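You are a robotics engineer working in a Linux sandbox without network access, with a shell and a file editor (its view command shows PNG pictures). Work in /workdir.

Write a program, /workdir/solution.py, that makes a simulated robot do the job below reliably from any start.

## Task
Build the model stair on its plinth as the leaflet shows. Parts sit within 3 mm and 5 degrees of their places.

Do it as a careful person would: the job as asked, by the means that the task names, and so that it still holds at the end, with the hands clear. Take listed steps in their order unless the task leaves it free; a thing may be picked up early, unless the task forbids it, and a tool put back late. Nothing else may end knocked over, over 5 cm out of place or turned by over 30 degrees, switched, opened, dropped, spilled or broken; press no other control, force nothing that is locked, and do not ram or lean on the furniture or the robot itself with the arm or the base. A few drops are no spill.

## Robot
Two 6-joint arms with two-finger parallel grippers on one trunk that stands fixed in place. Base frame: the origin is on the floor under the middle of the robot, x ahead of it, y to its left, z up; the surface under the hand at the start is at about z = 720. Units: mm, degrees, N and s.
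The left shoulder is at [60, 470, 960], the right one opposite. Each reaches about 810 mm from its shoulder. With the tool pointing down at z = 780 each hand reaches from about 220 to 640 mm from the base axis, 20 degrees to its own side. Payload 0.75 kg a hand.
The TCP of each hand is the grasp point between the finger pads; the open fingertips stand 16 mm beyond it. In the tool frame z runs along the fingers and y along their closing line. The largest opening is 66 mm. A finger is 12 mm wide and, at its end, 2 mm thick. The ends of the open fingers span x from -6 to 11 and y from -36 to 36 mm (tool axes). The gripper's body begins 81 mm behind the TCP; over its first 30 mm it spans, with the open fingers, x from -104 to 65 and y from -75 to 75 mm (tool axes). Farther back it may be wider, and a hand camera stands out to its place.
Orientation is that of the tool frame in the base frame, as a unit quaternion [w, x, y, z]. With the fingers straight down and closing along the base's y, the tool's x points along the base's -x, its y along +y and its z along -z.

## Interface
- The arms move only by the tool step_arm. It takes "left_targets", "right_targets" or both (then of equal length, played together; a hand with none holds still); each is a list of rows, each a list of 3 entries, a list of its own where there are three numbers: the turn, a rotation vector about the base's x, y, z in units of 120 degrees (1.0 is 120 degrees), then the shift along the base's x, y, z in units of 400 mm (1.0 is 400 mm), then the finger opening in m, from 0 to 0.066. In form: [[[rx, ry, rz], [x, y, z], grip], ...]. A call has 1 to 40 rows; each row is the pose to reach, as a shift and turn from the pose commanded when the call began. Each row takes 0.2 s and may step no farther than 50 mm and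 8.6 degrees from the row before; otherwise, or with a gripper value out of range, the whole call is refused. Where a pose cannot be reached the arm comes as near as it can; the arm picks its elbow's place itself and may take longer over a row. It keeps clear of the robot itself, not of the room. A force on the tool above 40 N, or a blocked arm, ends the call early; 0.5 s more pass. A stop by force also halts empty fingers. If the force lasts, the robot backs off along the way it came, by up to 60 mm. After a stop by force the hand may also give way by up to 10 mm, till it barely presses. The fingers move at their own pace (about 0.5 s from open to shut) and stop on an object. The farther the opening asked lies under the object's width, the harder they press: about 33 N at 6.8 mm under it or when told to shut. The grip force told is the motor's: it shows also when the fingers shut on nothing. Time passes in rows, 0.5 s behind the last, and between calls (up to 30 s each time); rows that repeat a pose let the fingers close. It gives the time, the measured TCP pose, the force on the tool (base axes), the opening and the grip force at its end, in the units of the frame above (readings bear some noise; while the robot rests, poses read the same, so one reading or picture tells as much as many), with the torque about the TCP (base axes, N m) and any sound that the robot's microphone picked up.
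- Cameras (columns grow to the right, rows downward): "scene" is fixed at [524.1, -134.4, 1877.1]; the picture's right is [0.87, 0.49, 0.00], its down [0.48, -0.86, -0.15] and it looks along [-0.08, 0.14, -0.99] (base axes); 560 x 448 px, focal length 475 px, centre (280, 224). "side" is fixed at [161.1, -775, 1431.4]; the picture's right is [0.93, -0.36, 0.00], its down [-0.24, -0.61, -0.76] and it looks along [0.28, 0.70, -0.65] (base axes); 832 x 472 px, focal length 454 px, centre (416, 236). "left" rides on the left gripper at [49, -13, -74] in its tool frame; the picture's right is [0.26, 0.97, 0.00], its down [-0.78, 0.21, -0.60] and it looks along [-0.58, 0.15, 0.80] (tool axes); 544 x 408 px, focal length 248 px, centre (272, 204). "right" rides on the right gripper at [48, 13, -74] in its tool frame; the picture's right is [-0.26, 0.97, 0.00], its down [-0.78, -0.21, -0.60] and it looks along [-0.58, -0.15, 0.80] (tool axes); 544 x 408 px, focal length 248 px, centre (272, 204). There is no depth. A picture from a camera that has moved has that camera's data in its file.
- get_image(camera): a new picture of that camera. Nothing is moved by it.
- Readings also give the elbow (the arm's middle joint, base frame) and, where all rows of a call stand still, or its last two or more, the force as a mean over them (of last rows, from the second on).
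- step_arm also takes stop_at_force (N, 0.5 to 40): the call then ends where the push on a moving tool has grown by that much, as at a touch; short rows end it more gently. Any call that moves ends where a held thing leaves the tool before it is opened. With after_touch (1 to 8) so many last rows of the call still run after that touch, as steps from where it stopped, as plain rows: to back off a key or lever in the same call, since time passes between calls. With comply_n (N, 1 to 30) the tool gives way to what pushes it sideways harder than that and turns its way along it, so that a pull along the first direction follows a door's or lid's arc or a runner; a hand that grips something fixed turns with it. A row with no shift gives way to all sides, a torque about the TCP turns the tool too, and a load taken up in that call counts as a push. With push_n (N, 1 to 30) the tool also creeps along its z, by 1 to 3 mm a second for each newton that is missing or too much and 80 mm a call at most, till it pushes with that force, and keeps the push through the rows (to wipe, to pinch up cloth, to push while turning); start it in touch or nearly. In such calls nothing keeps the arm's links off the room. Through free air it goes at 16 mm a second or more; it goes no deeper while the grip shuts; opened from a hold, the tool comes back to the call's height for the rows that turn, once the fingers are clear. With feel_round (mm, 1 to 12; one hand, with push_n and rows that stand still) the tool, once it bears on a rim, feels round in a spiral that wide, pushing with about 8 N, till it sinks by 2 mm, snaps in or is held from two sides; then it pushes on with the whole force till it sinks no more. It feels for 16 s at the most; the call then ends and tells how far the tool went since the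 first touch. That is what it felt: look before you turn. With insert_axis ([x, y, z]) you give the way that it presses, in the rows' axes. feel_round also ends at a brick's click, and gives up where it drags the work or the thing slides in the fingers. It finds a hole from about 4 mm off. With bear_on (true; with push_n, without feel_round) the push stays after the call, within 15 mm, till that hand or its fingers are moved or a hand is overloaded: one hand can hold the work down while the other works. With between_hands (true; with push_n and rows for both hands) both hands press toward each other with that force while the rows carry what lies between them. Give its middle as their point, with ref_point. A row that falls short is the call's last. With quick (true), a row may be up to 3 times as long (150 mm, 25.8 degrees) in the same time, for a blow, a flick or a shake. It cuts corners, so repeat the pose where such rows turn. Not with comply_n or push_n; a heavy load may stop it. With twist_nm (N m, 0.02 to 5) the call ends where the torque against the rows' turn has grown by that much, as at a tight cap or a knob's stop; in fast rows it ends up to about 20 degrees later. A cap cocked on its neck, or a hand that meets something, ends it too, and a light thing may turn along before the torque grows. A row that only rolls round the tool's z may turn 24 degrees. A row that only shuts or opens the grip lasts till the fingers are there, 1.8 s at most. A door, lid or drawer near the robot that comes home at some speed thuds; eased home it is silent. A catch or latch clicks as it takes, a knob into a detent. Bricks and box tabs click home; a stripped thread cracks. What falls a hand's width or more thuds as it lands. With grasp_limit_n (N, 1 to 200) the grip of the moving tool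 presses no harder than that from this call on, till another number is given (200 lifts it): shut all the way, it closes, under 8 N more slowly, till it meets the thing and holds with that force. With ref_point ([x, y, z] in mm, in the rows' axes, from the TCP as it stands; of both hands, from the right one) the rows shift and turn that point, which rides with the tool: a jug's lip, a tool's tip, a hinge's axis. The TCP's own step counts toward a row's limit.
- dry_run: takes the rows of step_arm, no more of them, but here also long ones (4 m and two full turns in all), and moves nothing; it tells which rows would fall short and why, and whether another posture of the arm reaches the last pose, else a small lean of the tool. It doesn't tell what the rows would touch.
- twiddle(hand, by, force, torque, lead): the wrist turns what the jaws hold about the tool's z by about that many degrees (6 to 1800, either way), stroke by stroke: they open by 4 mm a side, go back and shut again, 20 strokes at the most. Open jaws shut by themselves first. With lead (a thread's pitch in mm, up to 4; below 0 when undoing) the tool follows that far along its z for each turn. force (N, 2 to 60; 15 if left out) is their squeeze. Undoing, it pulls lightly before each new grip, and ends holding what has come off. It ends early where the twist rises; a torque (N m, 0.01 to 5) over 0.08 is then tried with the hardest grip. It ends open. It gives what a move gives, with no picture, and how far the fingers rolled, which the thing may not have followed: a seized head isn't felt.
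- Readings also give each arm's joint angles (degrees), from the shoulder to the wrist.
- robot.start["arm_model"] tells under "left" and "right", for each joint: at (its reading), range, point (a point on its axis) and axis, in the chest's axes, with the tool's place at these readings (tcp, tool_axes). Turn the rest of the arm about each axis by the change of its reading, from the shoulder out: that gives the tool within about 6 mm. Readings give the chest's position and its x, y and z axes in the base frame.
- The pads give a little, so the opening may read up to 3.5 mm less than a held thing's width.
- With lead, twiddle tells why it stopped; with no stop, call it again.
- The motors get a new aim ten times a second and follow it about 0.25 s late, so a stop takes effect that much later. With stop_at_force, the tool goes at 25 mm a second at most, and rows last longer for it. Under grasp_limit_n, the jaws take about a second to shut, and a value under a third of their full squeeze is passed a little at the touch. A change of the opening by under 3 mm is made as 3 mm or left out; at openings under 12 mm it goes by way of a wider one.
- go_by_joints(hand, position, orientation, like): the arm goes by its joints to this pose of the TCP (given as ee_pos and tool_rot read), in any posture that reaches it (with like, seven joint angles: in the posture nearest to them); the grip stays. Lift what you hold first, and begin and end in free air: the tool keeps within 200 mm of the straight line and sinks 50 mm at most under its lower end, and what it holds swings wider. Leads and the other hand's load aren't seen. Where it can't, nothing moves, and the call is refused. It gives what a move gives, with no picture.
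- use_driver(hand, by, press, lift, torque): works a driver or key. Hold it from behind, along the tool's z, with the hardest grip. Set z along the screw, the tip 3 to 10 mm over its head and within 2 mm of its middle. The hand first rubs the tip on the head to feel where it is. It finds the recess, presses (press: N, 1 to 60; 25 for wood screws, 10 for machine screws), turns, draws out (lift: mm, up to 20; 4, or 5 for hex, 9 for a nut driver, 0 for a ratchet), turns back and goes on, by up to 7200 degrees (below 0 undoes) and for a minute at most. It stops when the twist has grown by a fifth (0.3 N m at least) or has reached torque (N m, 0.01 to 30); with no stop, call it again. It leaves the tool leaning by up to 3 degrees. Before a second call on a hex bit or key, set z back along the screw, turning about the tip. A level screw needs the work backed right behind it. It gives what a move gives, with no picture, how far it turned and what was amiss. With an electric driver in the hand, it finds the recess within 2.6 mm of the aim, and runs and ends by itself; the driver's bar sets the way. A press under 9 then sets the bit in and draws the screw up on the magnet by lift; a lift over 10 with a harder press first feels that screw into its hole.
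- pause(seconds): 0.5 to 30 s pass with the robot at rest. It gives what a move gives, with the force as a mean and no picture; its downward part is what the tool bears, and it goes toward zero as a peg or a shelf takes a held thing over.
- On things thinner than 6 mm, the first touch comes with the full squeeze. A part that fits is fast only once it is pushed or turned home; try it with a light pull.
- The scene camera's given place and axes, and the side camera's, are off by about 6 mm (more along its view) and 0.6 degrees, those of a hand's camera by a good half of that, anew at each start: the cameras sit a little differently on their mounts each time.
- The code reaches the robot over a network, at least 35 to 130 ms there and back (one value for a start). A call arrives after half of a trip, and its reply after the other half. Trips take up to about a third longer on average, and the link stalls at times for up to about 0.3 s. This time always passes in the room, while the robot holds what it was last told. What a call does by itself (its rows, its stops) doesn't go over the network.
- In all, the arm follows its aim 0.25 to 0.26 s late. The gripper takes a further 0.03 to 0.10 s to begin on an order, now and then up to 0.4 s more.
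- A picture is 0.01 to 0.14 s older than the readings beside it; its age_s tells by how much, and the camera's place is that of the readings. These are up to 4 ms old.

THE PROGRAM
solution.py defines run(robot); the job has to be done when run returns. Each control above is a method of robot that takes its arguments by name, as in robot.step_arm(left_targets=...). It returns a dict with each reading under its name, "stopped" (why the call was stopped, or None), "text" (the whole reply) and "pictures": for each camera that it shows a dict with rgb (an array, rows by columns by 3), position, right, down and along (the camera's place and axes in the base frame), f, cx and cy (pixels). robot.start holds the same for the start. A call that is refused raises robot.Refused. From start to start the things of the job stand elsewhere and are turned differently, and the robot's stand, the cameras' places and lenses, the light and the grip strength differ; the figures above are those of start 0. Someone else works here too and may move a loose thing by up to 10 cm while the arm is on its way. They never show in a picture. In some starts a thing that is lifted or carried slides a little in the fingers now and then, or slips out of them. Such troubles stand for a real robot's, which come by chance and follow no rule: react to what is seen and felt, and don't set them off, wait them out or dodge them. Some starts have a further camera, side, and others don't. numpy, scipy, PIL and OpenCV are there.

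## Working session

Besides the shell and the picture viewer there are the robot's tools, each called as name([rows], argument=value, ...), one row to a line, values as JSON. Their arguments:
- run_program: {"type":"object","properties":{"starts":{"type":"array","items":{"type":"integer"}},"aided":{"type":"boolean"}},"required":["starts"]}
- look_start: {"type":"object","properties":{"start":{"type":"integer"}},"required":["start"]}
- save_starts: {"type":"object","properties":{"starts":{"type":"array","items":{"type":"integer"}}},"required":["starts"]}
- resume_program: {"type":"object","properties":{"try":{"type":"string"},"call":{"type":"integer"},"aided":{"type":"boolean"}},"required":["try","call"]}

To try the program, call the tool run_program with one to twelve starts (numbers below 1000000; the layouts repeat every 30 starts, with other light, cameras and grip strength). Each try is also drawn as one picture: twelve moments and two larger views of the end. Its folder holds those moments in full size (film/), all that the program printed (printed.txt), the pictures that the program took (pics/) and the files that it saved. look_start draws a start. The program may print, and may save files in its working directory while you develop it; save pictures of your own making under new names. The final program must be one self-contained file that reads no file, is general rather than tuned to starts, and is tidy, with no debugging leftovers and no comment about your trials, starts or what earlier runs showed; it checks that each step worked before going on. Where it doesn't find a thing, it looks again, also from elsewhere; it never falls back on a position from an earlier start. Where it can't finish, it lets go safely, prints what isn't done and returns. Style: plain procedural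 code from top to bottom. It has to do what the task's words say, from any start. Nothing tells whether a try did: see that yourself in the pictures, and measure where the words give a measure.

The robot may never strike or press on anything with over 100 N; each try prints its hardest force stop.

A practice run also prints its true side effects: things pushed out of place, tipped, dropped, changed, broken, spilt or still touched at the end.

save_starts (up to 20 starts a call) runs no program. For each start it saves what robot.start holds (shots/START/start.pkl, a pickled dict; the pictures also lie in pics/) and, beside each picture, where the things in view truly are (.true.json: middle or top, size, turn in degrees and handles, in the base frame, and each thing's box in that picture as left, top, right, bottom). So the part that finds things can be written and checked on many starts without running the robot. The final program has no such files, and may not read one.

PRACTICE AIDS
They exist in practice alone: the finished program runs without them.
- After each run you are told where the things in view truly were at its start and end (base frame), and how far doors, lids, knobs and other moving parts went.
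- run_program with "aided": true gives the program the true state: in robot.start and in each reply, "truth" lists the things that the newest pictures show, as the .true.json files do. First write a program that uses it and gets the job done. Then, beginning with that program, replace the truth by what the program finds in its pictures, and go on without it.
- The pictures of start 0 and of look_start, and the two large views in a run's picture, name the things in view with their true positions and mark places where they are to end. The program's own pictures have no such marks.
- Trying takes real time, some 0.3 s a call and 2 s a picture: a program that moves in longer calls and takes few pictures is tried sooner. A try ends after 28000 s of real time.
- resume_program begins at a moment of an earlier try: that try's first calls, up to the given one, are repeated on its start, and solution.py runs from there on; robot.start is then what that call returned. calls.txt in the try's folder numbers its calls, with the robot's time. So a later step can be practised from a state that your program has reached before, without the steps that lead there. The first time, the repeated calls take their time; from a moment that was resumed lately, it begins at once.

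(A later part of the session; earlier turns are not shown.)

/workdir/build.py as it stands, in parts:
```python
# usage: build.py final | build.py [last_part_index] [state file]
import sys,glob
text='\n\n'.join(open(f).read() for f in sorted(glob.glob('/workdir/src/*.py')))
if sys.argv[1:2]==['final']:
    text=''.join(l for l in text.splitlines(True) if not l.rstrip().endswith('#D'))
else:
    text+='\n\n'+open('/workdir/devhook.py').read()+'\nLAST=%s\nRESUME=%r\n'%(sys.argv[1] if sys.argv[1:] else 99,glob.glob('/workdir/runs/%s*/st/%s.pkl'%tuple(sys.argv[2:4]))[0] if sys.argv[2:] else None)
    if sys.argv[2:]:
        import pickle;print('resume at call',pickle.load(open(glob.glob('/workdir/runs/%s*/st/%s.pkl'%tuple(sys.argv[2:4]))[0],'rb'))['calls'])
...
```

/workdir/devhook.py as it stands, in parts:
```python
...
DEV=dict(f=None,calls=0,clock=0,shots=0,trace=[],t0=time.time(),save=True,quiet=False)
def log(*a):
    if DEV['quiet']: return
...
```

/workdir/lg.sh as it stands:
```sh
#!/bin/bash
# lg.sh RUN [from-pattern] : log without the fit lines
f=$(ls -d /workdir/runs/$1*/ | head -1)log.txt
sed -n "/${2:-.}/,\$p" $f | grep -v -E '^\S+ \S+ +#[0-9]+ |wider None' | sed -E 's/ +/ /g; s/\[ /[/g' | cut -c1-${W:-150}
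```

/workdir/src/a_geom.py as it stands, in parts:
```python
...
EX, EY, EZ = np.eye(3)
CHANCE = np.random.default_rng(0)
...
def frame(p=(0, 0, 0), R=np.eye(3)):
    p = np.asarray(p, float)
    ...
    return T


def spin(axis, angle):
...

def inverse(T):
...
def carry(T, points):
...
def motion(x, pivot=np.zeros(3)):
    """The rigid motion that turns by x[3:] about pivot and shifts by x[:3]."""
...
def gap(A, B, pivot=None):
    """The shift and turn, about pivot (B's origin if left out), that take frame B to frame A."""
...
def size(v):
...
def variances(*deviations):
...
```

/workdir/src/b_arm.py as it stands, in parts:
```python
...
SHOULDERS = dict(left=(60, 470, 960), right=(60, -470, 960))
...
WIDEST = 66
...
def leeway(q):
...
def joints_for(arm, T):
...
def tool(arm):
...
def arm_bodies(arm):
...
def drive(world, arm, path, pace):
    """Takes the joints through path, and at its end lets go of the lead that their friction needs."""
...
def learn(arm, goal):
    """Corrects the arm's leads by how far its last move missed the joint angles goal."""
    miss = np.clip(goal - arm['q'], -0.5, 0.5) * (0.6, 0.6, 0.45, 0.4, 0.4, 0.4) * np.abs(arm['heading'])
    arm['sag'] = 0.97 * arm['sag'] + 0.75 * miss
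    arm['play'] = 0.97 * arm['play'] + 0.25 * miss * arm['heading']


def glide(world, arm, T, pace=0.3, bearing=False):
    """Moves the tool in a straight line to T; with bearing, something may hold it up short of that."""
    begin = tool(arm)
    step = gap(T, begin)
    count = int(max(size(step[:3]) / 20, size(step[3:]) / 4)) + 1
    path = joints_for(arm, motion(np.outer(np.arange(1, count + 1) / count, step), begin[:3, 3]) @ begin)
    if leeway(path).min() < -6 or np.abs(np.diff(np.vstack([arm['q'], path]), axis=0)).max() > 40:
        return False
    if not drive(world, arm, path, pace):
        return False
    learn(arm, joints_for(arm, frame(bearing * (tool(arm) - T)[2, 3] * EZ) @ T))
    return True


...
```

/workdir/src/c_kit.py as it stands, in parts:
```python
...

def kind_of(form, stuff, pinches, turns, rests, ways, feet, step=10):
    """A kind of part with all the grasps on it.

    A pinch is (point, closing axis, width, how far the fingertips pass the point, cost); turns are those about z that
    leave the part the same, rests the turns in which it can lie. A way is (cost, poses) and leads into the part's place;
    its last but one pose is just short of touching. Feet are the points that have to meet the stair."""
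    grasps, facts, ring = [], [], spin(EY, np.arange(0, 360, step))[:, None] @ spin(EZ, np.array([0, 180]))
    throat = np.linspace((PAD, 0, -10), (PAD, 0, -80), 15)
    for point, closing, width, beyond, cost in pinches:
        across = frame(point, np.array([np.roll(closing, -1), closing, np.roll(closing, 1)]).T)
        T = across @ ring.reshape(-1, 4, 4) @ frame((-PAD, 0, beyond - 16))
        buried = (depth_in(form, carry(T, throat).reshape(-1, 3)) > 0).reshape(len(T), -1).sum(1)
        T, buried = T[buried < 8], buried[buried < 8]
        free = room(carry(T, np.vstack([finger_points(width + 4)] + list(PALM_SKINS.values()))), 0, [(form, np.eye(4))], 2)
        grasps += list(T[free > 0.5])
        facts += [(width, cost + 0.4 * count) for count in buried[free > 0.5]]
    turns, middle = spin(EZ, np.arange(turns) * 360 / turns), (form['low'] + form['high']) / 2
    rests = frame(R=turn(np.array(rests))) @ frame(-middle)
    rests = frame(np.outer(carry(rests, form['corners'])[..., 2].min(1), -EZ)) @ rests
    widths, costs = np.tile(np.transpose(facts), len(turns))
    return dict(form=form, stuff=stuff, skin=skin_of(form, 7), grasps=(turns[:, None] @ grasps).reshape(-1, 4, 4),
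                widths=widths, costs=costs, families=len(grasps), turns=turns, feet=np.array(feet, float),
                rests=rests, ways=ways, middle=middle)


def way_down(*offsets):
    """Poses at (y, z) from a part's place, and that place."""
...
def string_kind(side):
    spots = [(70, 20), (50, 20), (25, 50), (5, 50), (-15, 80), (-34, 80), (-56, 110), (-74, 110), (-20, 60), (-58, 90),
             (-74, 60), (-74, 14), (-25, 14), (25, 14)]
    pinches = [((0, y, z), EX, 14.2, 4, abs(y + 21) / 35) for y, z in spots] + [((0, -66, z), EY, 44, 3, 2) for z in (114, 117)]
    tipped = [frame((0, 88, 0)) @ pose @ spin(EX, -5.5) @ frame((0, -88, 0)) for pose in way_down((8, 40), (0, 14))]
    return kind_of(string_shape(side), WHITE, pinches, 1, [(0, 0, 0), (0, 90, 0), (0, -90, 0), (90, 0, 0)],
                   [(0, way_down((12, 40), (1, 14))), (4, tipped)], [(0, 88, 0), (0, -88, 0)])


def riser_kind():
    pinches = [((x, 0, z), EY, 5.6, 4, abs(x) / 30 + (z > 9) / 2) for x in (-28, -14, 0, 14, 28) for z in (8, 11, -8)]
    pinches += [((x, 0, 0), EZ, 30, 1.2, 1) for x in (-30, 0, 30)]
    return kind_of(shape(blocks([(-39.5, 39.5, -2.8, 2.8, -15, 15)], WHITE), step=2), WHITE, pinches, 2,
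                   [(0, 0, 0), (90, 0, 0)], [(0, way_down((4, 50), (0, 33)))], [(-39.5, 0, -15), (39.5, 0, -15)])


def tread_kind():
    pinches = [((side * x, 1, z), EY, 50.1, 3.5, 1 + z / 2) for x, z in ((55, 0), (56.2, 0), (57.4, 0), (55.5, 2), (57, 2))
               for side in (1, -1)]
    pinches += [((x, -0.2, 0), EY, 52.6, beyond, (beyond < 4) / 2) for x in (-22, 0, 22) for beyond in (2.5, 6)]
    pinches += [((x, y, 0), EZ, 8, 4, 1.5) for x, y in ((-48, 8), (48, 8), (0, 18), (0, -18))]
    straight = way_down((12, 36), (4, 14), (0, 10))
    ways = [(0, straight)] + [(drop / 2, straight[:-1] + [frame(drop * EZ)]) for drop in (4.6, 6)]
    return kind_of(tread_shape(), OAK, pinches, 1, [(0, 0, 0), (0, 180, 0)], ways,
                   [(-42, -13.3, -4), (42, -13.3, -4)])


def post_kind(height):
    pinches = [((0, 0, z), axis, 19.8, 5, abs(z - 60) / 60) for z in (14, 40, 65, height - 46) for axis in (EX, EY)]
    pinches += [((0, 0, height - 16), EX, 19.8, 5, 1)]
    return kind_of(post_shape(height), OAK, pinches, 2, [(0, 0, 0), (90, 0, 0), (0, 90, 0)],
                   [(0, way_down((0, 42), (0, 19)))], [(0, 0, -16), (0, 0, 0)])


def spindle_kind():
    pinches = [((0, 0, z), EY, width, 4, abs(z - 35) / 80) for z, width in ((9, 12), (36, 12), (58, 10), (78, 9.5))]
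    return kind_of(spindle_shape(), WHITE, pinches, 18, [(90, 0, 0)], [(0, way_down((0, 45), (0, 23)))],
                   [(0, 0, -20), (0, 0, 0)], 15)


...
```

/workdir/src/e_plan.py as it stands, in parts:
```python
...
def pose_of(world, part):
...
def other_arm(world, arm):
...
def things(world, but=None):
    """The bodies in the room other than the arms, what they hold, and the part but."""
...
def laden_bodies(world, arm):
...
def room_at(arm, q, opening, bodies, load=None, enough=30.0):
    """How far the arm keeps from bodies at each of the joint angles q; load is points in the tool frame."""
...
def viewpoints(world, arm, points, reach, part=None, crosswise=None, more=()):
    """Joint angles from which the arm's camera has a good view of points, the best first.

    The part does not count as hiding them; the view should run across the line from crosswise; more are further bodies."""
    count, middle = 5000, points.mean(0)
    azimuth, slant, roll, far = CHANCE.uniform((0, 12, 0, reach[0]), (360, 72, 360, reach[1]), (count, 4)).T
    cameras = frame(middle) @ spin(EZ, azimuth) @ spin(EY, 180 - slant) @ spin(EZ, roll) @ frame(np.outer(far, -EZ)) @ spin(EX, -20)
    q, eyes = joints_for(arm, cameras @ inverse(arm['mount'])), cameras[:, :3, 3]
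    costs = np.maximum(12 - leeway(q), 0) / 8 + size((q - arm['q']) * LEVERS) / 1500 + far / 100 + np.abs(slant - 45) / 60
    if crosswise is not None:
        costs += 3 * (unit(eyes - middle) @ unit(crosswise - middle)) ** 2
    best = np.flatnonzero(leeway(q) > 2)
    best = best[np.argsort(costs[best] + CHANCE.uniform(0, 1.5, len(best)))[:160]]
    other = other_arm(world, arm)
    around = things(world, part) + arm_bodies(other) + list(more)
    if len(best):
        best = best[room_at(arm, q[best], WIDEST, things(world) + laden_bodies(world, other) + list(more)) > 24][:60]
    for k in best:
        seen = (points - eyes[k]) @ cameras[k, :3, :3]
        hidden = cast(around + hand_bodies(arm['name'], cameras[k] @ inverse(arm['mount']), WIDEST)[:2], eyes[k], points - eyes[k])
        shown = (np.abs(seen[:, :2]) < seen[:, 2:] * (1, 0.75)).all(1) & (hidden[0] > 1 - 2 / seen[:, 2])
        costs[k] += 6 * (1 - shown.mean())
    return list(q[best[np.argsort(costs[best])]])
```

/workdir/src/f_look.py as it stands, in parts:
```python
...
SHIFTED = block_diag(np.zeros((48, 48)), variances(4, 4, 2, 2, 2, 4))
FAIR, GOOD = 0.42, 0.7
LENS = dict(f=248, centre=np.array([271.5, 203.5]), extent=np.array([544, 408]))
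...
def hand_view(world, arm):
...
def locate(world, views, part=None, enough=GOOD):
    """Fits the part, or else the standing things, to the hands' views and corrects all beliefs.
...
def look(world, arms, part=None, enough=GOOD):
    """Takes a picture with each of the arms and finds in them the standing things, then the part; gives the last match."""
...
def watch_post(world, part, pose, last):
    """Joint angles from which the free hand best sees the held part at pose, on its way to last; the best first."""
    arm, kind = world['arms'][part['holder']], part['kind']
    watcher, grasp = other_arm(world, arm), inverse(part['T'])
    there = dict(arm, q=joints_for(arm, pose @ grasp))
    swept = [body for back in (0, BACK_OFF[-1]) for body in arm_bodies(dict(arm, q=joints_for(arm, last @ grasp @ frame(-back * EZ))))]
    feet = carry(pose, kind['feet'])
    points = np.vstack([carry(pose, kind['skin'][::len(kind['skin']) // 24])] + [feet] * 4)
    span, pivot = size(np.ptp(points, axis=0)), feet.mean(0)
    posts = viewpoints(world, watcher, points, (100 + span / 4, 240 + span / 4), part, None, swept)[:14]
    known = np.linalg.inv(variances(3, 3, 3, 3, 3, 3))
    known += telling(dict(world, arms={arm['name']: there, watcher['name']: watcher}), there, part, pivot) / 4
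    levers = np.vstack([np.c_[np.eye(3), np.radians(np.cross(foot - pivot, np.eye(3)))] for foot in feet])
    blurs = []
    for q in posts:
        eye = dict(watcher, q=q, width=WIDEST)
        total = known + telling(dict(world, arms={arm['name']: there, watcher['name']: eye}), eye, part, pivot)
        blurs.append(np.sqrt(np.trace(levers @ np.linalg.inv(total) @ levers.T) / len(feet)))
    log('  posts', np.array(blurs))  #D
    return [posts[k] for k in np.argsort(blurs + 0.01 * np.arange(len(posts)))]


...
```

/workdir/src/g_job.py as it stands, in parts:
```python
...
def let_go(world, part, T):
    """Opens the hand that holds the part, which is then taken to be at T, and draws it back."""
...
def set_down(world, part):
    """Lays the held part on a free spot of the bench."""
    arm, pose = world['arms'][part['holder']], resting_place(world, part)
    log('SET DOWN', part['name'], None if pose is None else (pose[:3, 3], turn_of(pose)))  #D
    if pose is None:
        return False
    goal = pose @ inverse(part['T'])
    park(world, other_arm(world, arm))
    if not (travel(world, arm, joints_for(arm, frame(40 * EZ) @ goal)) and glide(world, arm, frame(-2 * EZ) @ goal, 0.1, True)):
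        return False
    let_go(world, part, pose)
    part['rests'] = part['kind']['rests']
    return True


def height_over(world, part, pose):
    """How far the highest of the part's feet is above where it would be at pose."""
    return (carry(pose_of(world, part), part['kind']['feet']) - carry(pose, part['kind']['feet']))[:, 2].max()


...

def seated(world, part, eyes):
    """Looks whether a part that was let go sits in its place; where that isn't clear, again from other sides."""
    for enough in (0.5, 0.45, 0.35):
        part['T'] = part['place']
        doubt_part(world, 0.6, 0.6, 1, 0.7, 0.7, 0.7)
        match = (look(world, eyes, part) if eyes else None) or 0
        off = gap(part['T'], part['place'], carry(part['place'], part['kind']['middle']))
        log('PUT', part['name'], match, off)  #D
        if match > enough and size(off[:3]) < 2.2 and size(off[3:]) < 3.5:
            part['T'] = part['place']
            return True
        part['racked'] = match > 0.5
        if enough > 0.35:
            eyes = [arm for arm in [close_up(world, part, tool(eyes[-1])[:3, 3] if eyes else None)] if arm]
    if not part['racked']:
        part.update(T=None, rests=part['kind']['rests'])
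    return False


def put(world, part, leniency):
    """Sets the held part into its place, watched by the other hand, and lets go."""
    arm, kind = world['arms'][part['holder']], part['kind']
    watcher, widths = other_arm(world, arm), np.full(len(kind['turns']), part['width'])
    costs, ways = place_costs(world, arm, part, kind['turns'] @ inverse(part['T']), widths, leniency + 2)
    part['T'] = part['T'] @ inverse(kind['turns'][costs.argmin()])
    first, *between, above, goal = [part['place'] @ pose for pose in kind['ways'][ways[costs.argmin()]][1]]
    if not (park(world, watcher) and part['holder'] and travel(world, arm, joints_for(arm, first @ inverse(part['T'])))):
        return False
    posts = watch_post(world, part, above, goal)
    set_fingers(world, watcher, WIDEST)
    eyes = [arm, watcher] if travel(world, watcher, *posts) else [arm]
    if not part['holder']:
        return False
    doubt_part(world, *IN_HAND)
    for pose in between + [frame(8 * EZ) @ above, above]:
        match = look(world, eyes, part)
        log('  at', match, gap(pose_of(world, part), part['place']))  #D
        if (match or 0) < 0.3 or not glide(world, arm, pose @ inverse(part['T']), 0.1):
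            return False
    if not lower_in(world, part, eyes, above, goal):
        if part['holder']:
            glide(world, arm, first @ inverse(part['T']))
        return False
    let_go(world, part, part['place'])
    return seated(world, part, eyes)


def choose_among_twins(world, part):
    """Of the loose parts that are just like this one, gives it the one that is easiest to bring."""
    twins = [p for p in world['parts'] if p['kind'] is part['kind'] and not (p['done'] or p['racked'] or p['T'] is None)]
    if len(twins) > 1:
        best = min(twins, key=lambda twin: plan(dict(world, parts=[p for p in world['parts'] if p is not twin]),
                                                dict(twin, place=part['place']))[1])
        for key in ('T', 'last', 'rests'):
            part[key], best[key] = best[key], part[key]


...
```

```bash
cd /workdir; W=130 ./lg.sh 030_*6 "STATE plain" | grep -v -E "travel|seen|closed|sweep|wider" | head -100 | sed 's/^\[[0-9]* [0-9|]*\]//'
```

```text
 STATE plain string call 25
 PLAN plain string 0 0 2.13 right at [0. -56. 109.] dir [0. 0.3 -0.9] cl [-1. 0. 0.]
 in hand 0.73 [0.76 -0.02 -0.56 0.27 0. -0.12] 13.7
 PLAN plain string 0.12 0 0.43 right at [-0. -55. 109.] dir [-0. 0.3 -0.9] cl [-1. 0. 0.]
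 posts [1.61 1.91 2.15 1.07 1.53 1.32 2.43 2. 1.55 1.21 1.54]
 at 0.76 [-1.48 11.15 36.87 -0.18 0.5 -0.29]
 at 0.75 [-2.34 1.48 19.9 0.02 0.42 0. ]
 lower 10.74 -> 10.38 off [-1.66 1.77 10.04 0.22 0.8 0.13] aside [0. 0.]
 lower 10.38 -> 10.58 off [-0.67 2.03 10.07 0.33 0. 0.05] aside [0. 0.]
 lower 10.58 -> 10.49 off [0.26 1.02 10.36 0.09 -0.11 0.18] aside [-0.04 -0.06]
 lower 10.49 -> 10.56 off [-1.11 1.13 10.33 0.15 -0.02 0.02] aside [0.14 -0.16]
 lower 10.56 -> 8.54 off [1.88 0.19 8.47 0.05 -0.47 0.29] aside [0.26 -0.08]
 lower 8.54 -> 13.49 off [-0.28 0.89 13.43 -0.04 -0.07 0.31] aside [0.15 -0.01]
 lower 13.49 -> 10.63 off [-2.31 0.9 10.26 0.24 0.15 -0.1 ] aside [-0.47 -0.48]
 lower 10.63 -> 11.41 off [-0.01 0.92 11.37 -0.02 -0.01 -0.18] aside [-0.2 0.91]
 lower 11.41 -> 11.69 off [-0.17 0.38 11.63 -0.04 0.09 0.16] aside [0.29 0.01]
 lower 11.69 -> 11.26 off [-1.79 0.32 11.1 0.1 0.36 0.03] aside [0.02 -0.13]
 lower 11.26 -> 14.85 off [0.44 2.04 14.64 -0.13 0.03 -0.01] aside [-0.1 0.68]
 lower 14.85 -> 10.41 off [0.64 0.17 10.09 -0.21 -0.02 -0.15] aside [0.45 0.44]
 lower 10.41 -> 10.37 off [-0.96 0.96 10.15 0.14 0.85 -0.07] aside [0.02 0.64]
 lower 10.37 -> 10.63 off [0.06 1.22 10.21 0.28 -0.04 -0.16] aside [-0.78 0.29]
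 lower 10.63 -> 10.34 off [-0.21 0.71 10.29 0.03 -0.18 0.13] aside [-0.64 0.73]
 lower 10.34 -> 15.7 off [-1.41 0.44 15.52 -0.12 0.04 0.07] aside [0.06 -0.91]
 lower 15.7 -> 14.11 off [-0.64 0.41 13.76 -0.23 -0.09 0.22] aside [0.93 -0.4 ]
 lower 14.11 -> 10.97 off [-3.19 -0.95 10.88 -0.06 0.06 0.37] aside [-0.59 -1.9 ]
 lower 10.97 -> 9.81 off [0.19 1.15 9.07 0.48 0.16 -0.25] aside [-0.61 0.11]
 lower 9.81 -> 7.71 off [1.3 -0.24 7.46 0.16 -0. -0.27] aside [-1.65 0.05]
 lower 7.71 -> 9.45 off [-0.3 0.93 8.37 0.71 0.08 -0.01] aside [-1.65 0.05]
 lower 9.45 -> 9.2 off [0.36 0.66 8.92 0.18 -0.32 0.08] aside [-1.65 0.05]
 lower 9.2 -> 11.61 off [-1.15 0.34 11.48 0.08 0.12 -0.12] aside [0.12 -0.12]
 lower 11.61 -> 12.47 off [-1.88 1.9 12.43 0.03 -0.23 0.06] aside [-0.13 0.08]
 lower 12.47 -> 10.34 off [-1.39 2.44 10.21 0.08 0.17 -0. ] aside [-0.05 -0.26]
 lower 10.34 -> 11.52 off [-2.92 -1.82 10.76 -0.5 0.38 0.11] aside [0.12 -0.59]
 lower 11.52 -> 10.58 off [-2.04 1.54 10.24 0.22 0.57 -0.12] aside [0.18 -0.27]
 lower 10.58 -> 10.45 off [-2.31 1.51 10.23 0.14 -0.13 0.38] aside [-0.53 -0.45]
 lower 10.45 -> 10.19 off [1.24 1.35 9.95 0.16 -0.03 -0.2 ] aside [-0.15 0.47]
 lower 10.19 -> 10.33 off [-0.72 0.86 9.95 -0.25 0.1 -0.16] aside [0.18 1. ]
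 lower 10.33 -> 10.51 off [-1.81 -0.43 9.78 -0.47 0.35 -0.14] aside [-0.32 0.5 ]
 lower 10.51 -> 10.84 off [-0.29 1.7 10.41 0.28 -0.22 -0.03] aside [-0.92 -0.12]
 lower 10.84 -> 11.61 off [-1.62 1.45 11.23 0.24 -0.15 -0.11] aside [-0.82 -0.89]
 lower 11.61 -> 10.53 off [1.14 0.99 10.23 0.19 -0.23 -0.04] aside [-0.61 0.04]
 lower 10.53 -> 10.92 off [-0.1 0.11 10.53 0.26 0.18 0.03] aside [-0.48 -0.6 ]
 lower 10.92 -> 18.56 off [-0.69 1.93 18.27 -0.19 -0.12 -0.11] aside [-0.53 0.94]
 lower 18.56 -> 18.39 off [-1. 0.85 17.92 -0.31 0.07 0.29] aside [-0.5 1.22]
 lower 18.39 -> 13.05 off [-0.6 -0.41 12.46 -0.38 0.02 0.15] aside [-0.3 -0.03]
 lower 13.05 -> 11.7 off [-4.01 -0.11 11.36 0.22 0.19 0.33] aside [-1.43 -1.09]
 lower 11.7 -> 8.57 off [2.15 -0.29 8.55 -0.01 -0.08 0.02] aside [1.37 -0.81]
 lower 8.57 -> 10.94 off [-0.71 -1.39 10.41 -0.34 0.2 0.21] aside [-0.25 -0.14]
 PLAN plain string 1.12 0 0.05 right at [-0. -55. 108.] dir [-0. 0.4 -0.9] cl [-1. -0. 0.]
 posts [1.45 1.34 1.31 1.35 1.67 1.34 2.89 1.45 1.34]
 at 0.86 [-1.08 12.62 40.52 0.28 0.13 -0.1 ]
 at 0.86 [-1.57 0.67 19.51 0. 0.3 0.24]
 lower 11.82 -> 9.87 off [-2.03 0.82 9.78 -0.06 1.2 0.18] aside [0. 0.]
 lower 9.87 -> 10.45 off [0.18 1.21 10.26 0.12 -0.13 0.07] aside [0. 0.]
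 lower 10.45 -> 10.68 off [0.68 1.58 10.23 0.3 -0.08 -0.16] aside [-0.15 -0.01]
 lower 10.68 -> 10.5 off [-1.76 0.68 10.38 -0.08 0.34 -0.24] aside [-0.42 0.25]
 lower 10.5 -> 10.68 off [0.37 1.27 10.25 0.28 0.3 -0.4 ] aside [-0.1 -0.04]
 lower 10.68 -> 15.35 off [-1.29 2.09 15.28 0.04 -0.26 0.3 ] aside [-0.42 -0.46]
 lower 15.35 -> 11.5 off [-3.39 1.6 11.47 -0.02 0.19 0.49] aside [-0.3 0.07]
 lower 11.5 -> 10.42 off [-0.66 1.51 10.12 0.2 -0.03 0.11] aside [-0.78 0.3 ]
 lower 10.42 -> 11.87 off [1.58 2.1 11.8 0.05 -0.17 -0.11] aside [0. 1.04]
 lower 11.87 -> 10.62 off [-1.22 2.05 9.99 0.41 0.06 0.24] aside [0.57 0.39]
 lower 10.62 -> 15.69 off [-0. -0.64 15.61 0.06 -0.12 0.13] aside [-0.06 -1.9 ]
 lower 15.69 -> 13.25 off [-2.01 -0.66 13.18 -0.04 0.1 0.26] aside [-0.23 -1.07]
 lower 13.25 -> 11.37 off [-4.17 0.24 11.12 0.16 0.19 0.19] aside [-1.51 -0.09]
 lower 11.37 -> 10.49 off [0.97 1.51 10.36 0.08 -0. -0.07] aside [0.2 0.51]
 lower 10.49 -> 9.5 off [0.33 -0.43 9.26 0.16 -0.29 0.24] aside [-1.25 -0.86]
 lower 9.5 -> 10.86 off [-1.82 -0.36 10.56 -0.19 0.1 -0.44] aside [-0.77 -0.57]
 lower 10.86 -> 10.29 off [0.14 0.02 9.96 0.21 0.14 -0.31] aside [-0.6 -0.93]
 lower 10.29 -> 10.2 off [0.38 0.83 10.16 -0.02 0.02 -0.19] aside [-0.07 -0.31]
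 lower 10.2 -> 10.26 off [-1.27 0.6 10.04 0.14 0.95 -0.09] aside [1.12 0.16]
 lower 10.26 -> 10.1 off [-0.06 1.12 10.04 0.04 0.05 0.08] aside [-0.56 0.37]
 lower 10.1 -> 12.37 off [-3.03 -1.12 11.69 -0.45 0.14 0.41] aside [0.17 -0.65]
 PLAN plain string 2.12 0 0.05 right at [-0. -54. 108.] dir [0. 0.4 -0.9] cl [-1. -0. -0.]
 posts [1.63 1.33 1.51 1.74 1.51 2.43 1.9 ]
 at 0.84 [-1.13 11.98 39.09 0.12 -0.03 -0.08]
 at 0.85 [-1.86 1.52 19.9 -0.11 0.11 0.23]
 lower 12.15 -> 10.49 off [-1.5 1.47 10.23 0.17 0.81 0.23] aside [0. 0.]
 lower 10.49 -> 10.61 off [0.46 1.48 10.26 0.22 -0.1 -0.02] aside [0. 0.]
 lower 10.61 -> 10.97 off [-0.19 -0.21 10.68 -0.19 -0.05 0.06] aside [-0.17 0.07]
 lower 10.97 -> 11.74 off [-0.45 0.42 11.67 0.04 -0.24 0.01] aside [-0.1 -0.35]
 lower 11.74 -> 11.37 off [-0.2 -0.81 10.75 -0.4 -0.17 0.14] aside [0.27 -0.02]
 lower 11.37 -> 17.42 off [3.01 1.5 17.17 0.16 -0.2 -0.14] aside [0.53 0.54]
 lower 17.42 -> 13.0 off [-2.53 0.56 12.86 -0.1 0.18 0.06] aside [0.29 -0.23]
 lower 13.0 -> 11.69 off [-1.68 0.46 11.69 -0. 0.21 0.13] aside [-0.82 0.19]
 lower 11.69 -> 10.48 off [0.42 0.86 10.2 0.18 -0.06 -0.14] aside [-0.23 -0.42]
 lower 10.48 -> 10.71 off [-0.65 1.82 10.25 0.3 0.2 0.25] aside [0.56 -0.2 ]
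 lower 10.71 -> 17.48 off [1.47 3.35 16.97 0.33 -0.08 0.06] aside [0.31 0.34]
 lower 17.48 -> 14.11 off [0.67 -0.28 13.74 -0.24 0. -0. ] aside [0.44 0.11]
 lower 14.11 -> 10.53 off [-1.74 0.1 10.34 0.12 0.32 0.13] aside [0.84 -0.75]
 lower 10.53 -> 10.95 off [-0.94 0.91 10.88 -0.04 0.07 -0.23] aside [-0.56 0.2 ]
 lower 10.95 -> 10.41 off [-0.74 1.13 10.1 0.2 0.17 -0.28] aside [0.16 0.02]
 lower 10.41 -> 14.48 off [-2.33 0.47 14.17 -0.21 0.57 0.64] aside [-0.01 -0.06]
 lower 14.48 -> 10.19 off [-0.52 0.23 10.05 0.09 0.03 0.04] aside [-1.03 -0.53]
 lower 10.19 -> 9.85 off [1.33 1.16 9.7 0.1 -0.32 0.13] aside [-0.29 0.62]
 lower 9.85 -> 9.01 off [-0.26 0.54 8.49 0.34 0.03 0.1 ] aside [0.17 0.43]
 lower 9.01 -> 8.58 off [2.15 0.07 8.44 0.09 0.15 -0.16] aside [1.73 -0.3 ]
 lower 8.58 -> 12.67 off [-0.14 0.86 12.21 -0.3 0.03 -0.05] aside [0.64 1.28]
 PLAN plain string 3.12 0 0.04 right at [-0. -54. 108.] dir [0. 0.4 -0.9] cl [-1. -0. -0.]
 SET DOWN plain string (array([-191.97, -237. , 0. ]), array([0. , 0. , 4.88]))
```

```bash
cd /workdir; mkdir -p old/v3; cp src/*.py old/v3/; python3 - <<'EOF'
import re
def sub(f,a,b,n=1):
    s=open(f).read(); assert s.count(a)>=1,(f,a); open(f,'w').write(s.replace(a,b) if n==0 else s.replace(a,b,n))
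b='src/b_arm.py'
sub(b,'''    miss = np.clip(goal - arm['q'], -0.5, 0.5) * (0.6, 0.6, 0.45, 0.4, 0.4, 0.4) * np.abs(arm['heading'])
''','''    miss = 0.28 * np.clip(goal - arm['q'], -0.6, 0.6) * np.abs(arm['heading'])
''')
sub(b,'''def glide(world, arm, T, pace=0.3, bearing=False):
    """Moves the tool in a straight line to T; with bearing, something may hold it up short of that."""
    begin = tool(arm)
    step = gap(T, begin)
    count = int(max(size(step[:3]) / 20, size(step[3:]) / 4)) + 1
    path = joints_for(arm, motion(np.outer(np.arange(1, count + 1) / count, step), begin[:3, 3]) @ begin)
    if leeway(path).min() < -6 or np.abs(np.diff(np.vstack([arm['q'], path]), axis=0)).max() > 40:
        return False
    if not drive(world, arm, path, pace):
        return False
    learn(arm, joints_for(arm, frame(bearing * (tool(arm) - T)[2, 3] * EZ) @ T))
    return True
''','''def follow(world, arm, poses, pace):
    """Moves the tool in straight lines through poses."""
    path = []
    for begin, end in zip([tool(arm), *poses], poses):
        step = gap(end, begin)
        count = int(max(size(step[:3]) / 20, size(step[3:]) / 4)) + 1
        path += list(joints_for(arm, motion(np.outer(np.arange(1, count + 1) / count, step), begin[:3, 3]) @ begin))
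    smooth = np.abs(np.diff([arm['q']] + path, axis=0)).max() < 40
    return smooth and leeway(np.array(path)).min() > -6 and drive(world, arm, path, pace)


def glide(world, arm, T, pace=0.3):
    """Moves the tool through free air to T, and learns from how it arrives."""
    arrived = follow(world, arm, [T], pace)
    learn(arm, joints_for(arm, T) if arrived else arm['q'])
    return arrived
''')
g='src/g_job.py'
s=open(g).read()
i,j=s.index('def height_over'),s.index('def seated')
s=s[:i]+'''def short_of(world, part, goal):
    """How far the part's feet are at most above, and on average in front of, where they are at goal."""
    offsets = carry(pose_of(world, part), part['kind']['feet']) - carry(goal, part['kind']['feet'])
    return offsets[:, 2].max(), offsets[:, 1].mean()


def lower_in(world, part, eyes, goal, enough, attempt):
    """Lowers the held part to goal a step at a time; where it is held up it is pressed again, then stirred about.

    A snug part is first brought back against the stair. Later attempts aim a little aside."""
    arm, snug, stuck = eyes[0], part['kind']['snug'], 0
    aside = CHANCE.normal(size=3) * (1, 1 - snug, 0) * min(0.3 * attempt, 1) - 1.2 * snug * EY
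    (height, out), near = short_of(world, part, goal), 1.3 + 0.25 * attempt if snug else np.inf
    for _ in range(16):
        level = height + 0.5 if out > near else max(height - 8, -2)
        star = carry(spin(EZ, CHANCE.uniform(0, 360) + 144 * np.arange(6)), (0.4 + 0.7 * stuck) * EX)
        spots = aside + level * EZ + np.vstack([star[:6 * (stuck > 1)], np.zeros(3)])
        if not follow(world, arm, frame(spots) @ goal @ inverse(part['T']), 0.06):
            return False
        world['doubt'] += BEARING[arm['name']]
        match = locate(world, [hand_view(world, eye) for eye in eyes], part, enough) or 0
        before, (height, out) = height, short_of(world, part, goal)
        log('  lower', stuck, level, match, 'h', height, 'off', gap(pose_of(world, part), goal), 'F', DEV['trace'][-len(eyes) - 1][3][arm['name'] + '_ft_force'])  #D
        if height < (2.5 if stuck < 3 else 5) and out < near:
            return True
        stuck = 0 if height < before - 3 else stuck + 1
        if stuck > 3:
            break
    return False


'''+s[j:]
i,j=s.index("    for pose in between + [frame(8"),s.index('def choose_among_twins')
s=s[:i]+'''    for attempt in range(tries, tries + 4):
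        for pose in (between + [frame(8 * EZ) @ above] if attempt == tries else []) + [above, None]:
            match = look(world, eyes, part) or 0
            log('  at', match, gap(pose_of(world, part), part['place']))  #D
            if match < 0.3 or not (pose is None or glide(world, arm, pose @ inverse(part['T']), 0.1)):
                return False
        if lower_in(world, part, eyes, goal, min(match - 0.1, GOOD), attempt):
            let_go(world, part, part['place'])
            return seated(world, part, eyes)
        if not (part['holder'] and follow(world, arm, [frame(4 * EZ) @ above @ inverse(part['T'])], 0.1)):
            break
    if part['holder']:
        glide(world, arm, first @ inverse(part['T']))
    return False


'''+s[j:]
s=s.replace("def put(world, part, leniency):","def put(world, part, leniency, tries):").replace("put(world, part, leniency)\n            setbacks","put(world, part, leniency, int(setbacks))\n            setbacks")
s=s.replace("glide(world, arm, frame(-2 * EZ) @ goal, 0.1, True)","follow(world, arm, [frame(-2 * EZ) @ goal], 0.1)")
open(g,'w').write(s)
f='src/f_look.py'
sub(f,"FAIR, GOOD = 0.42, 0.7","""BEARING = {name: block_diag(np.kron(np.diag(side), variances(*[0] * 18, 0.3, 0.3, 0.3, 0.1, 0.1, 0.1)),
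                            variances(0.4, 0.1, 0.4, 0.3, 0.7, 0.3)) for name, side in zip(SHOULDERS, np.eye(2))}
FAIR, GOOD = 0.42, 0.7""")
sub(f,"(100 + span / 4, 240 + span / 4)","(100 + span / 4, 300 + span / 4)")
e='src/e_plan.py'
sub(e,'''    best = best[np.argsort(costs[best] + CHANCE.uniform(0, 1.5, len(best)))[:160]]
    other = other_arm(world, arm)
    around = things(world, part) + arm_bodies(other) + list(more)
    if len(best):
        best = best[room_at(arm, q[best], WIDEST, things(world) + laden_bodies(world, other) + list(more)) > 24][:60]
    for k in best:
''','''    ranked, best = best[np.argsort(costs[best] + CHANCE.uniform(0, 1.5, len(best)))], best[:0]
    other = other_arm(world, arm)
    around, solid = things(world, part) + arm_bodies(other) + list(more), things(world) + laden_bodies(world, other) + list(more)
    for first in range(0, len(ranked), 160):
        if len(best) < 30:
            batch = ranked[first:first + 160]
            best = np.r_[best, batch[room_at(arm, q[batch], WIDEST, solid) > 24]][:60]
    for k in best:
''')
c='src/c_kit.py'
sub(c,"def kind_of(form, stuff, pinches, turns, rests, ways, feet, step=10):","def kind_of(form, stuff, pinches, turns, rests, ways, feet, step=10, snug=False):")
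sub(c,"Feet are the points that have to meet the stair.\"\"\"","Feet are the points that have to meet the stair. A snug part is set\n    against what is behind it.\"\"\"")
sub(c,"rests=rests, ways=ways, middle=middle)","rests=rests, ways=ways, middle=middle, snug=snug)")
sub(c,"[(0, way_down((12, 40), (1, 14))), (4, tipped)], [(0, 88, 0), (0, -88, 0)])","[(0, way_down((12, 40), (1, 14))), (4, tipped)], [(0, 88, 0), (0, -88, 0)], snug=True)")
sub(c,"straight = way_down((12, 36), (4, 14), (0, 10))","straight = way_down((12, 36), (5, 12))")
sub(c,"[(-42, -13.3, -4), (42, -13.3, -4)])","[(-42, -13.3, -4), (42, -13.3, -4)], snug=True)")
sub(c,"way_down((4, 50), (0, 33))","way_down((4, 50), (0, 34))")
sub(c,"way_down((0, 42), (0, 19))","way_down((0, 42), (0, 20))")
sub(c,"way_down((0, 45), (0, 23))","way_down((0, 45), (0, 24))")
EOF
grep -n "def put" -A32 src/g_job.py; grep -n "between" src/*.py
```

```text
238:def put(world, part, leniency, tries):
239-    """Sets the held part into its place, watched by the other hand, and lets go."""
240-    arm, kind = world['arms'][part['holder']], part['kind']
241-    watcher, widths = other_arm(world, arm), np.full(len(kind['turns']), part['width'])
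242-    costs, ways = place_costs(world, arm, part, kind['turns'] @ inverse(part['T']), widths, leniency + 2)
243-    part['T'] = part['T'] @ inverse(kind['turns'][costs.argmin()])
244-    first, *between, above, goal = [part['place'] @ pose for pose in kind['ways'][ways[costs.argmin()]][1]]
245-    if not (park(world, watcher) and part['holder'] and travel(world, arm, joints_for(arm, first @ inverse(part['T'])))):
246-        return False
247-    posts = watch_post(world, part, above, goal)
248-    set_fingers(world, watcher, WIDEST)
249-    eyes = [arm, watcher] if travel(world, watcher, *posts) else [arm]
250-    if not part['holder']:
251-        return False
252-    doubt_part(world, *IN_HAND)
253-    for attempt in range(tries, tries + 4):
254-        for pose in (between + [frame(8 * EZ) @ above] if attempt == tries else []) + [above, None]:
255-            match = look(world, eyes, part) or 0
256-            log('  at', match, gap(pose_of(world, part), part['place']))  #D
257-            if match < 0.3 or not (pose is None or glide(world, arm, pose @ inverse(part['T']), 0.1)):
258-                return False
259-        if lower_in(world, part, eyes, goal, min(match - 0.1, GOOD), attempt):
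260-            let_go(world, part, part['place'])
261-            return seated(world, part, eyes)
262-        if not (part['holder'] and follow(world, arm, [frame(4 * EZ) @ above @ inverse(part['T'])], 0.1)):
263-            break
264-    if part['holder']:
265-        glide(world, arm, first @ inverse(part['T']))
266-    return False
267-
268-
269-def choose_among_twins(world, part):
270-    """Of the loose parts that are just like this one, gives it the one that is easiest to bring."""
src/b_arm.py:155:def steps_between(a, b, pace):
src/b_arm.py:165:    rows, held = [row for a, b in zip([arm['aim']] + aims, aims) for row in steps_between(a, b, 1)], arm['held']
src/b_arm.py:186:        aims += [aim_for(arm, q, turned) for q in [a] * (turned != heading).any().item() + steps_between(a, b, pace)]
src/g_job.py:244:    first, *between, above, goal = [part['place'] @ pose for pose in kind['ways'][ways[costs.argmin()]][1]]
src/g_job.py:254:        for pose in (between + [frame(8 * EZ) @ above] if attempt == tries else []) + [above, None]:
```

```bash
cd /workdir; python3 - <<'EOF'
def sub(f,a,b,n=1):
    s=open(f).read(); assert s.count(a)>=1,(f,a); open(f,'w').write(s.replace(a,b) if n==0 else s.replace(a,b,n))
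g='src/g_job.py'
sub(g,"first, *between, above, goal =","first, above, goal =")
sub(g,"for pose in (between + [frame(8 * EZ) @ above] if attempt == tries else []) + [above, None]:","for pose in (frame(7 * EZ) @ above, above):")
sub(g,"not (pose is None or glide(world, arm, pose @ inverse(part['T']), 0.1)):","not glide(world, arm, pose @ inverse(part['T']), 0.1):")
sub(g,"[frame(4 * EZ) @ above @ inverse(part['T'])]","[frame(10 * EZ) @ above @ inverse(part['T'])]")
c='src/c_kit.py'
sub(c,"its last but one pose is just short of touching.","its second pose is just short of touching.")
EOF
python3 build.py final; cp solution.py tmp/final_a.py; python3 build.py
```

```text
1711 lines
1817 lines
```

run_program(starts=[6,1])

```text
start 6: the program ran to its end; ended at 1920 s after 944 calls; force stops 0; side effects: none; picture: runs/033_start6/film.png
truly, at the start (base frame, mm): plain string middle [465.0, -210.0, 790.0], turned -90.0 degrees; bored string middle [525.0, -210.0, 790.0], turned -90.0 degrees; riser middle [465.0, 422.0, 739.0], turned -90.0 degrees; tread middle [301.0, 487.0, 732.0], turned -82.0 degrees; spindle middle [355.0, -135.0, 786.0], turned -90.0 degrees; riser middle [465.0, 384.0, 739.0], turned -90.0 degrees; tread middle [306.0, 395.0, 732.0], turned -93.0 degrees; spindle middle [355.0, -175.0, 786.0], turned -90.0 degrees; riser middle [465.0, 346.0, 739.0], turned -90.0 degrees; tread middle [299.0, 317.0, 732.0], turned -92.0 degrees; spindle middle [355.0, -215.0, 786.0], turned -90.0 degrees; riser middle [465.0, 308.0, 739.0], turned -90.0 degrees; tread middle [301.0, 240.0, 732.0], turned -87.0 degrees; spindle middle [355.0, -255.0, 786.0], turned -90.0 degrees; handrail middle [344.0, 36.0, 728.0], turned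 -92.0 degrees; short newel post middle [307.0, -330.0, 804.0], turned -90.0 degrees
truly, at the end (base frame, mm): plain string middle [423.0, 99.0, 797.0], turned -90.0 degrees; bored string middle [507.0, 99.0, 796.0], turned -90.0 degrees; riser middle [465.0, 49.0, 839.0], turned -90.0 degrees; tread middle [465.0, 123.0, 798.0], turned -89.0 degrees; spindle middle [507.0, 167.0, 814.0], turned 10.0 degrees; riser middle [465.0, 93.0, 809.0], turned -90.0 degrees; tread middle [465.0, 167.0, 768.0], turned -90.0 degrees; spindle middle [507.0, 123.0, 844.0], turned -10.0 degrees; riser middle [465.0, 137.0, 779.0], turned -90.0 degrees; tread middle [465.0, 79.0, 828.0], turned -90.0 degrees; spindle middle [507.0, 79.0, 874.0], turned -11.0 degrees; riser middle [465.0, 181.0, 749.0], turned -90.0 degrees; tread middle [465.0, 35.0, 858.0], turned -90.0 degrees; spindle middle [507.0, 35.0, 904.0], turned -149.0 degrees; handrail middle [507.0, 101.0, 923.0], turned -90.0 degrees; short newel post middle [507.0, 208.0, 804.0], turned -89.0 degrees
The stair is built.

start 1: the program ran to its end; ended at 1897 s after 1040 calls; force stops 0; side effects: none; picture: runs/033_start1/film.png
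truly, at the start (base frame, mm): plain string middle [515.0, -260.0, 790.0], turned -90.0 degrees; bored string middle [575.0, -260.0, 790.0], turned -90.0 degrees; riser middle [515.0, 372.0, 739.0], turned -90.0 degrees; tread middle [352.0, 443.0, 732.0], turned -90.0 degrees; spindle middle [405.0, -185.0, 786.0], turned -90.0 degrees; riser middle [515.0, 334.0, 739.0], turned -90.0 degrees; tread middle [347.0, 353.0, 732.0], turned -83.0 degrees; spindle middle [405.0, -225.0, 786.0], turned -90.0 degrees; riser middle [515.0, 296.0, 739.0], turned -90.0 degrees; tread middle [356.0, 273.0, 732.0], turned -88.0 degrees; spindle middle [405.0, -265.0, 786.0], turned -90.0 degrees; riser middle [515.0, 258.0, 739.0], turned -90.0 degrees; tread middle [352.0, 191.0, 732.0], turned -90.0 degrees; spindle middle [405.0, -305.0, 786.0], turned -90.0 degrees; handrail middle [408.0, 10.0, 728.0], turned -93.0 degrees; short newel post middle [357.0, -380.0, 804.0], turned -90.0 degrees
truly, at the end (base frame, mm): plain string middle [473.0, 49.0, 797.0], turned -90.0 degrees; bored string middle [557.0, 49.0, 796.0], turned -90.0 degrees; riser middle [515.0, -1.0, 839.0], turned -90.0 degrees; tread middle [515.0, 30.0, 828.0], turned -91.0 degrees; spindle middle [557.0, 117.0, 814.0], turned -51.0 degrees; riser middle [515.0, 43.0, 809.0], turned 90.0 degrees; tread middle [515.0, 74.0, 798.0], turned -91.0 degrees; spindle middle [557.0, 73.0, 844.0], turned -14.0 degrees; riser middle [515.0, 87.0, 779.0], turned -90.0 degrees; tread middle [515.0, 118.0, 768.0], turned -90.0 degrees; spindle middle [557.0, 30.0, 874.0], turned -71.0 degrees; riser middle [515.0, 131.0, 749.0], turned -90.0 degrees; tread middle [515.0, -14.0, 858.0], turned -90.0 degrees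; spindle middle [557.0, -15.0, 904.0], turned -128.0 degrees; handrail middle [557.0, 51.0, 923.0], turned -90.0 degrees; short newel post middle [557.0, 158.0, 804.0], turned -90.0 degrees
The stair is built.
```

```bash
cd /workdir; ls runs | tail -4; for d in runs/033*; do echo $d; awk '/STATE/{if(n!="")printf "%s:%d ", n, c; n=$4 $5; c=0} / lower [0-9-]/{c++} END{print n":"c}' $d/log.txt; grep -E "LOST|STOPPED|SET DOWN|EARLY" $d/log.txt | cut -c1-150; done
```

```text
031_start3
032_start0
033_start1
033_start6
runs/033_start1
plainstring:2 boredstring:2 riser1:5 riser2:6 riser3:7 riser4:7 tread1:27 tread2:2 tread3:5 tread4:7 shortpost:3 tallpost:2 spindle1:3 spindle2:12 spindle3:2 spindle4:3 handrailcall:7 lowercap:2 uppercap:1
runs/033_start6
plainstring:3 boredstring:3 riser1:5 riser2:4 riser3:4 riser4:8 tread1:4 tread2:3 tread3:21 tread4:2 shortpost:3 tallpost:4 spindle1:3 spindle2:5 spindle3:3 spindle4:3 handrailcall:6 lowercap:1 uppercap:1
```

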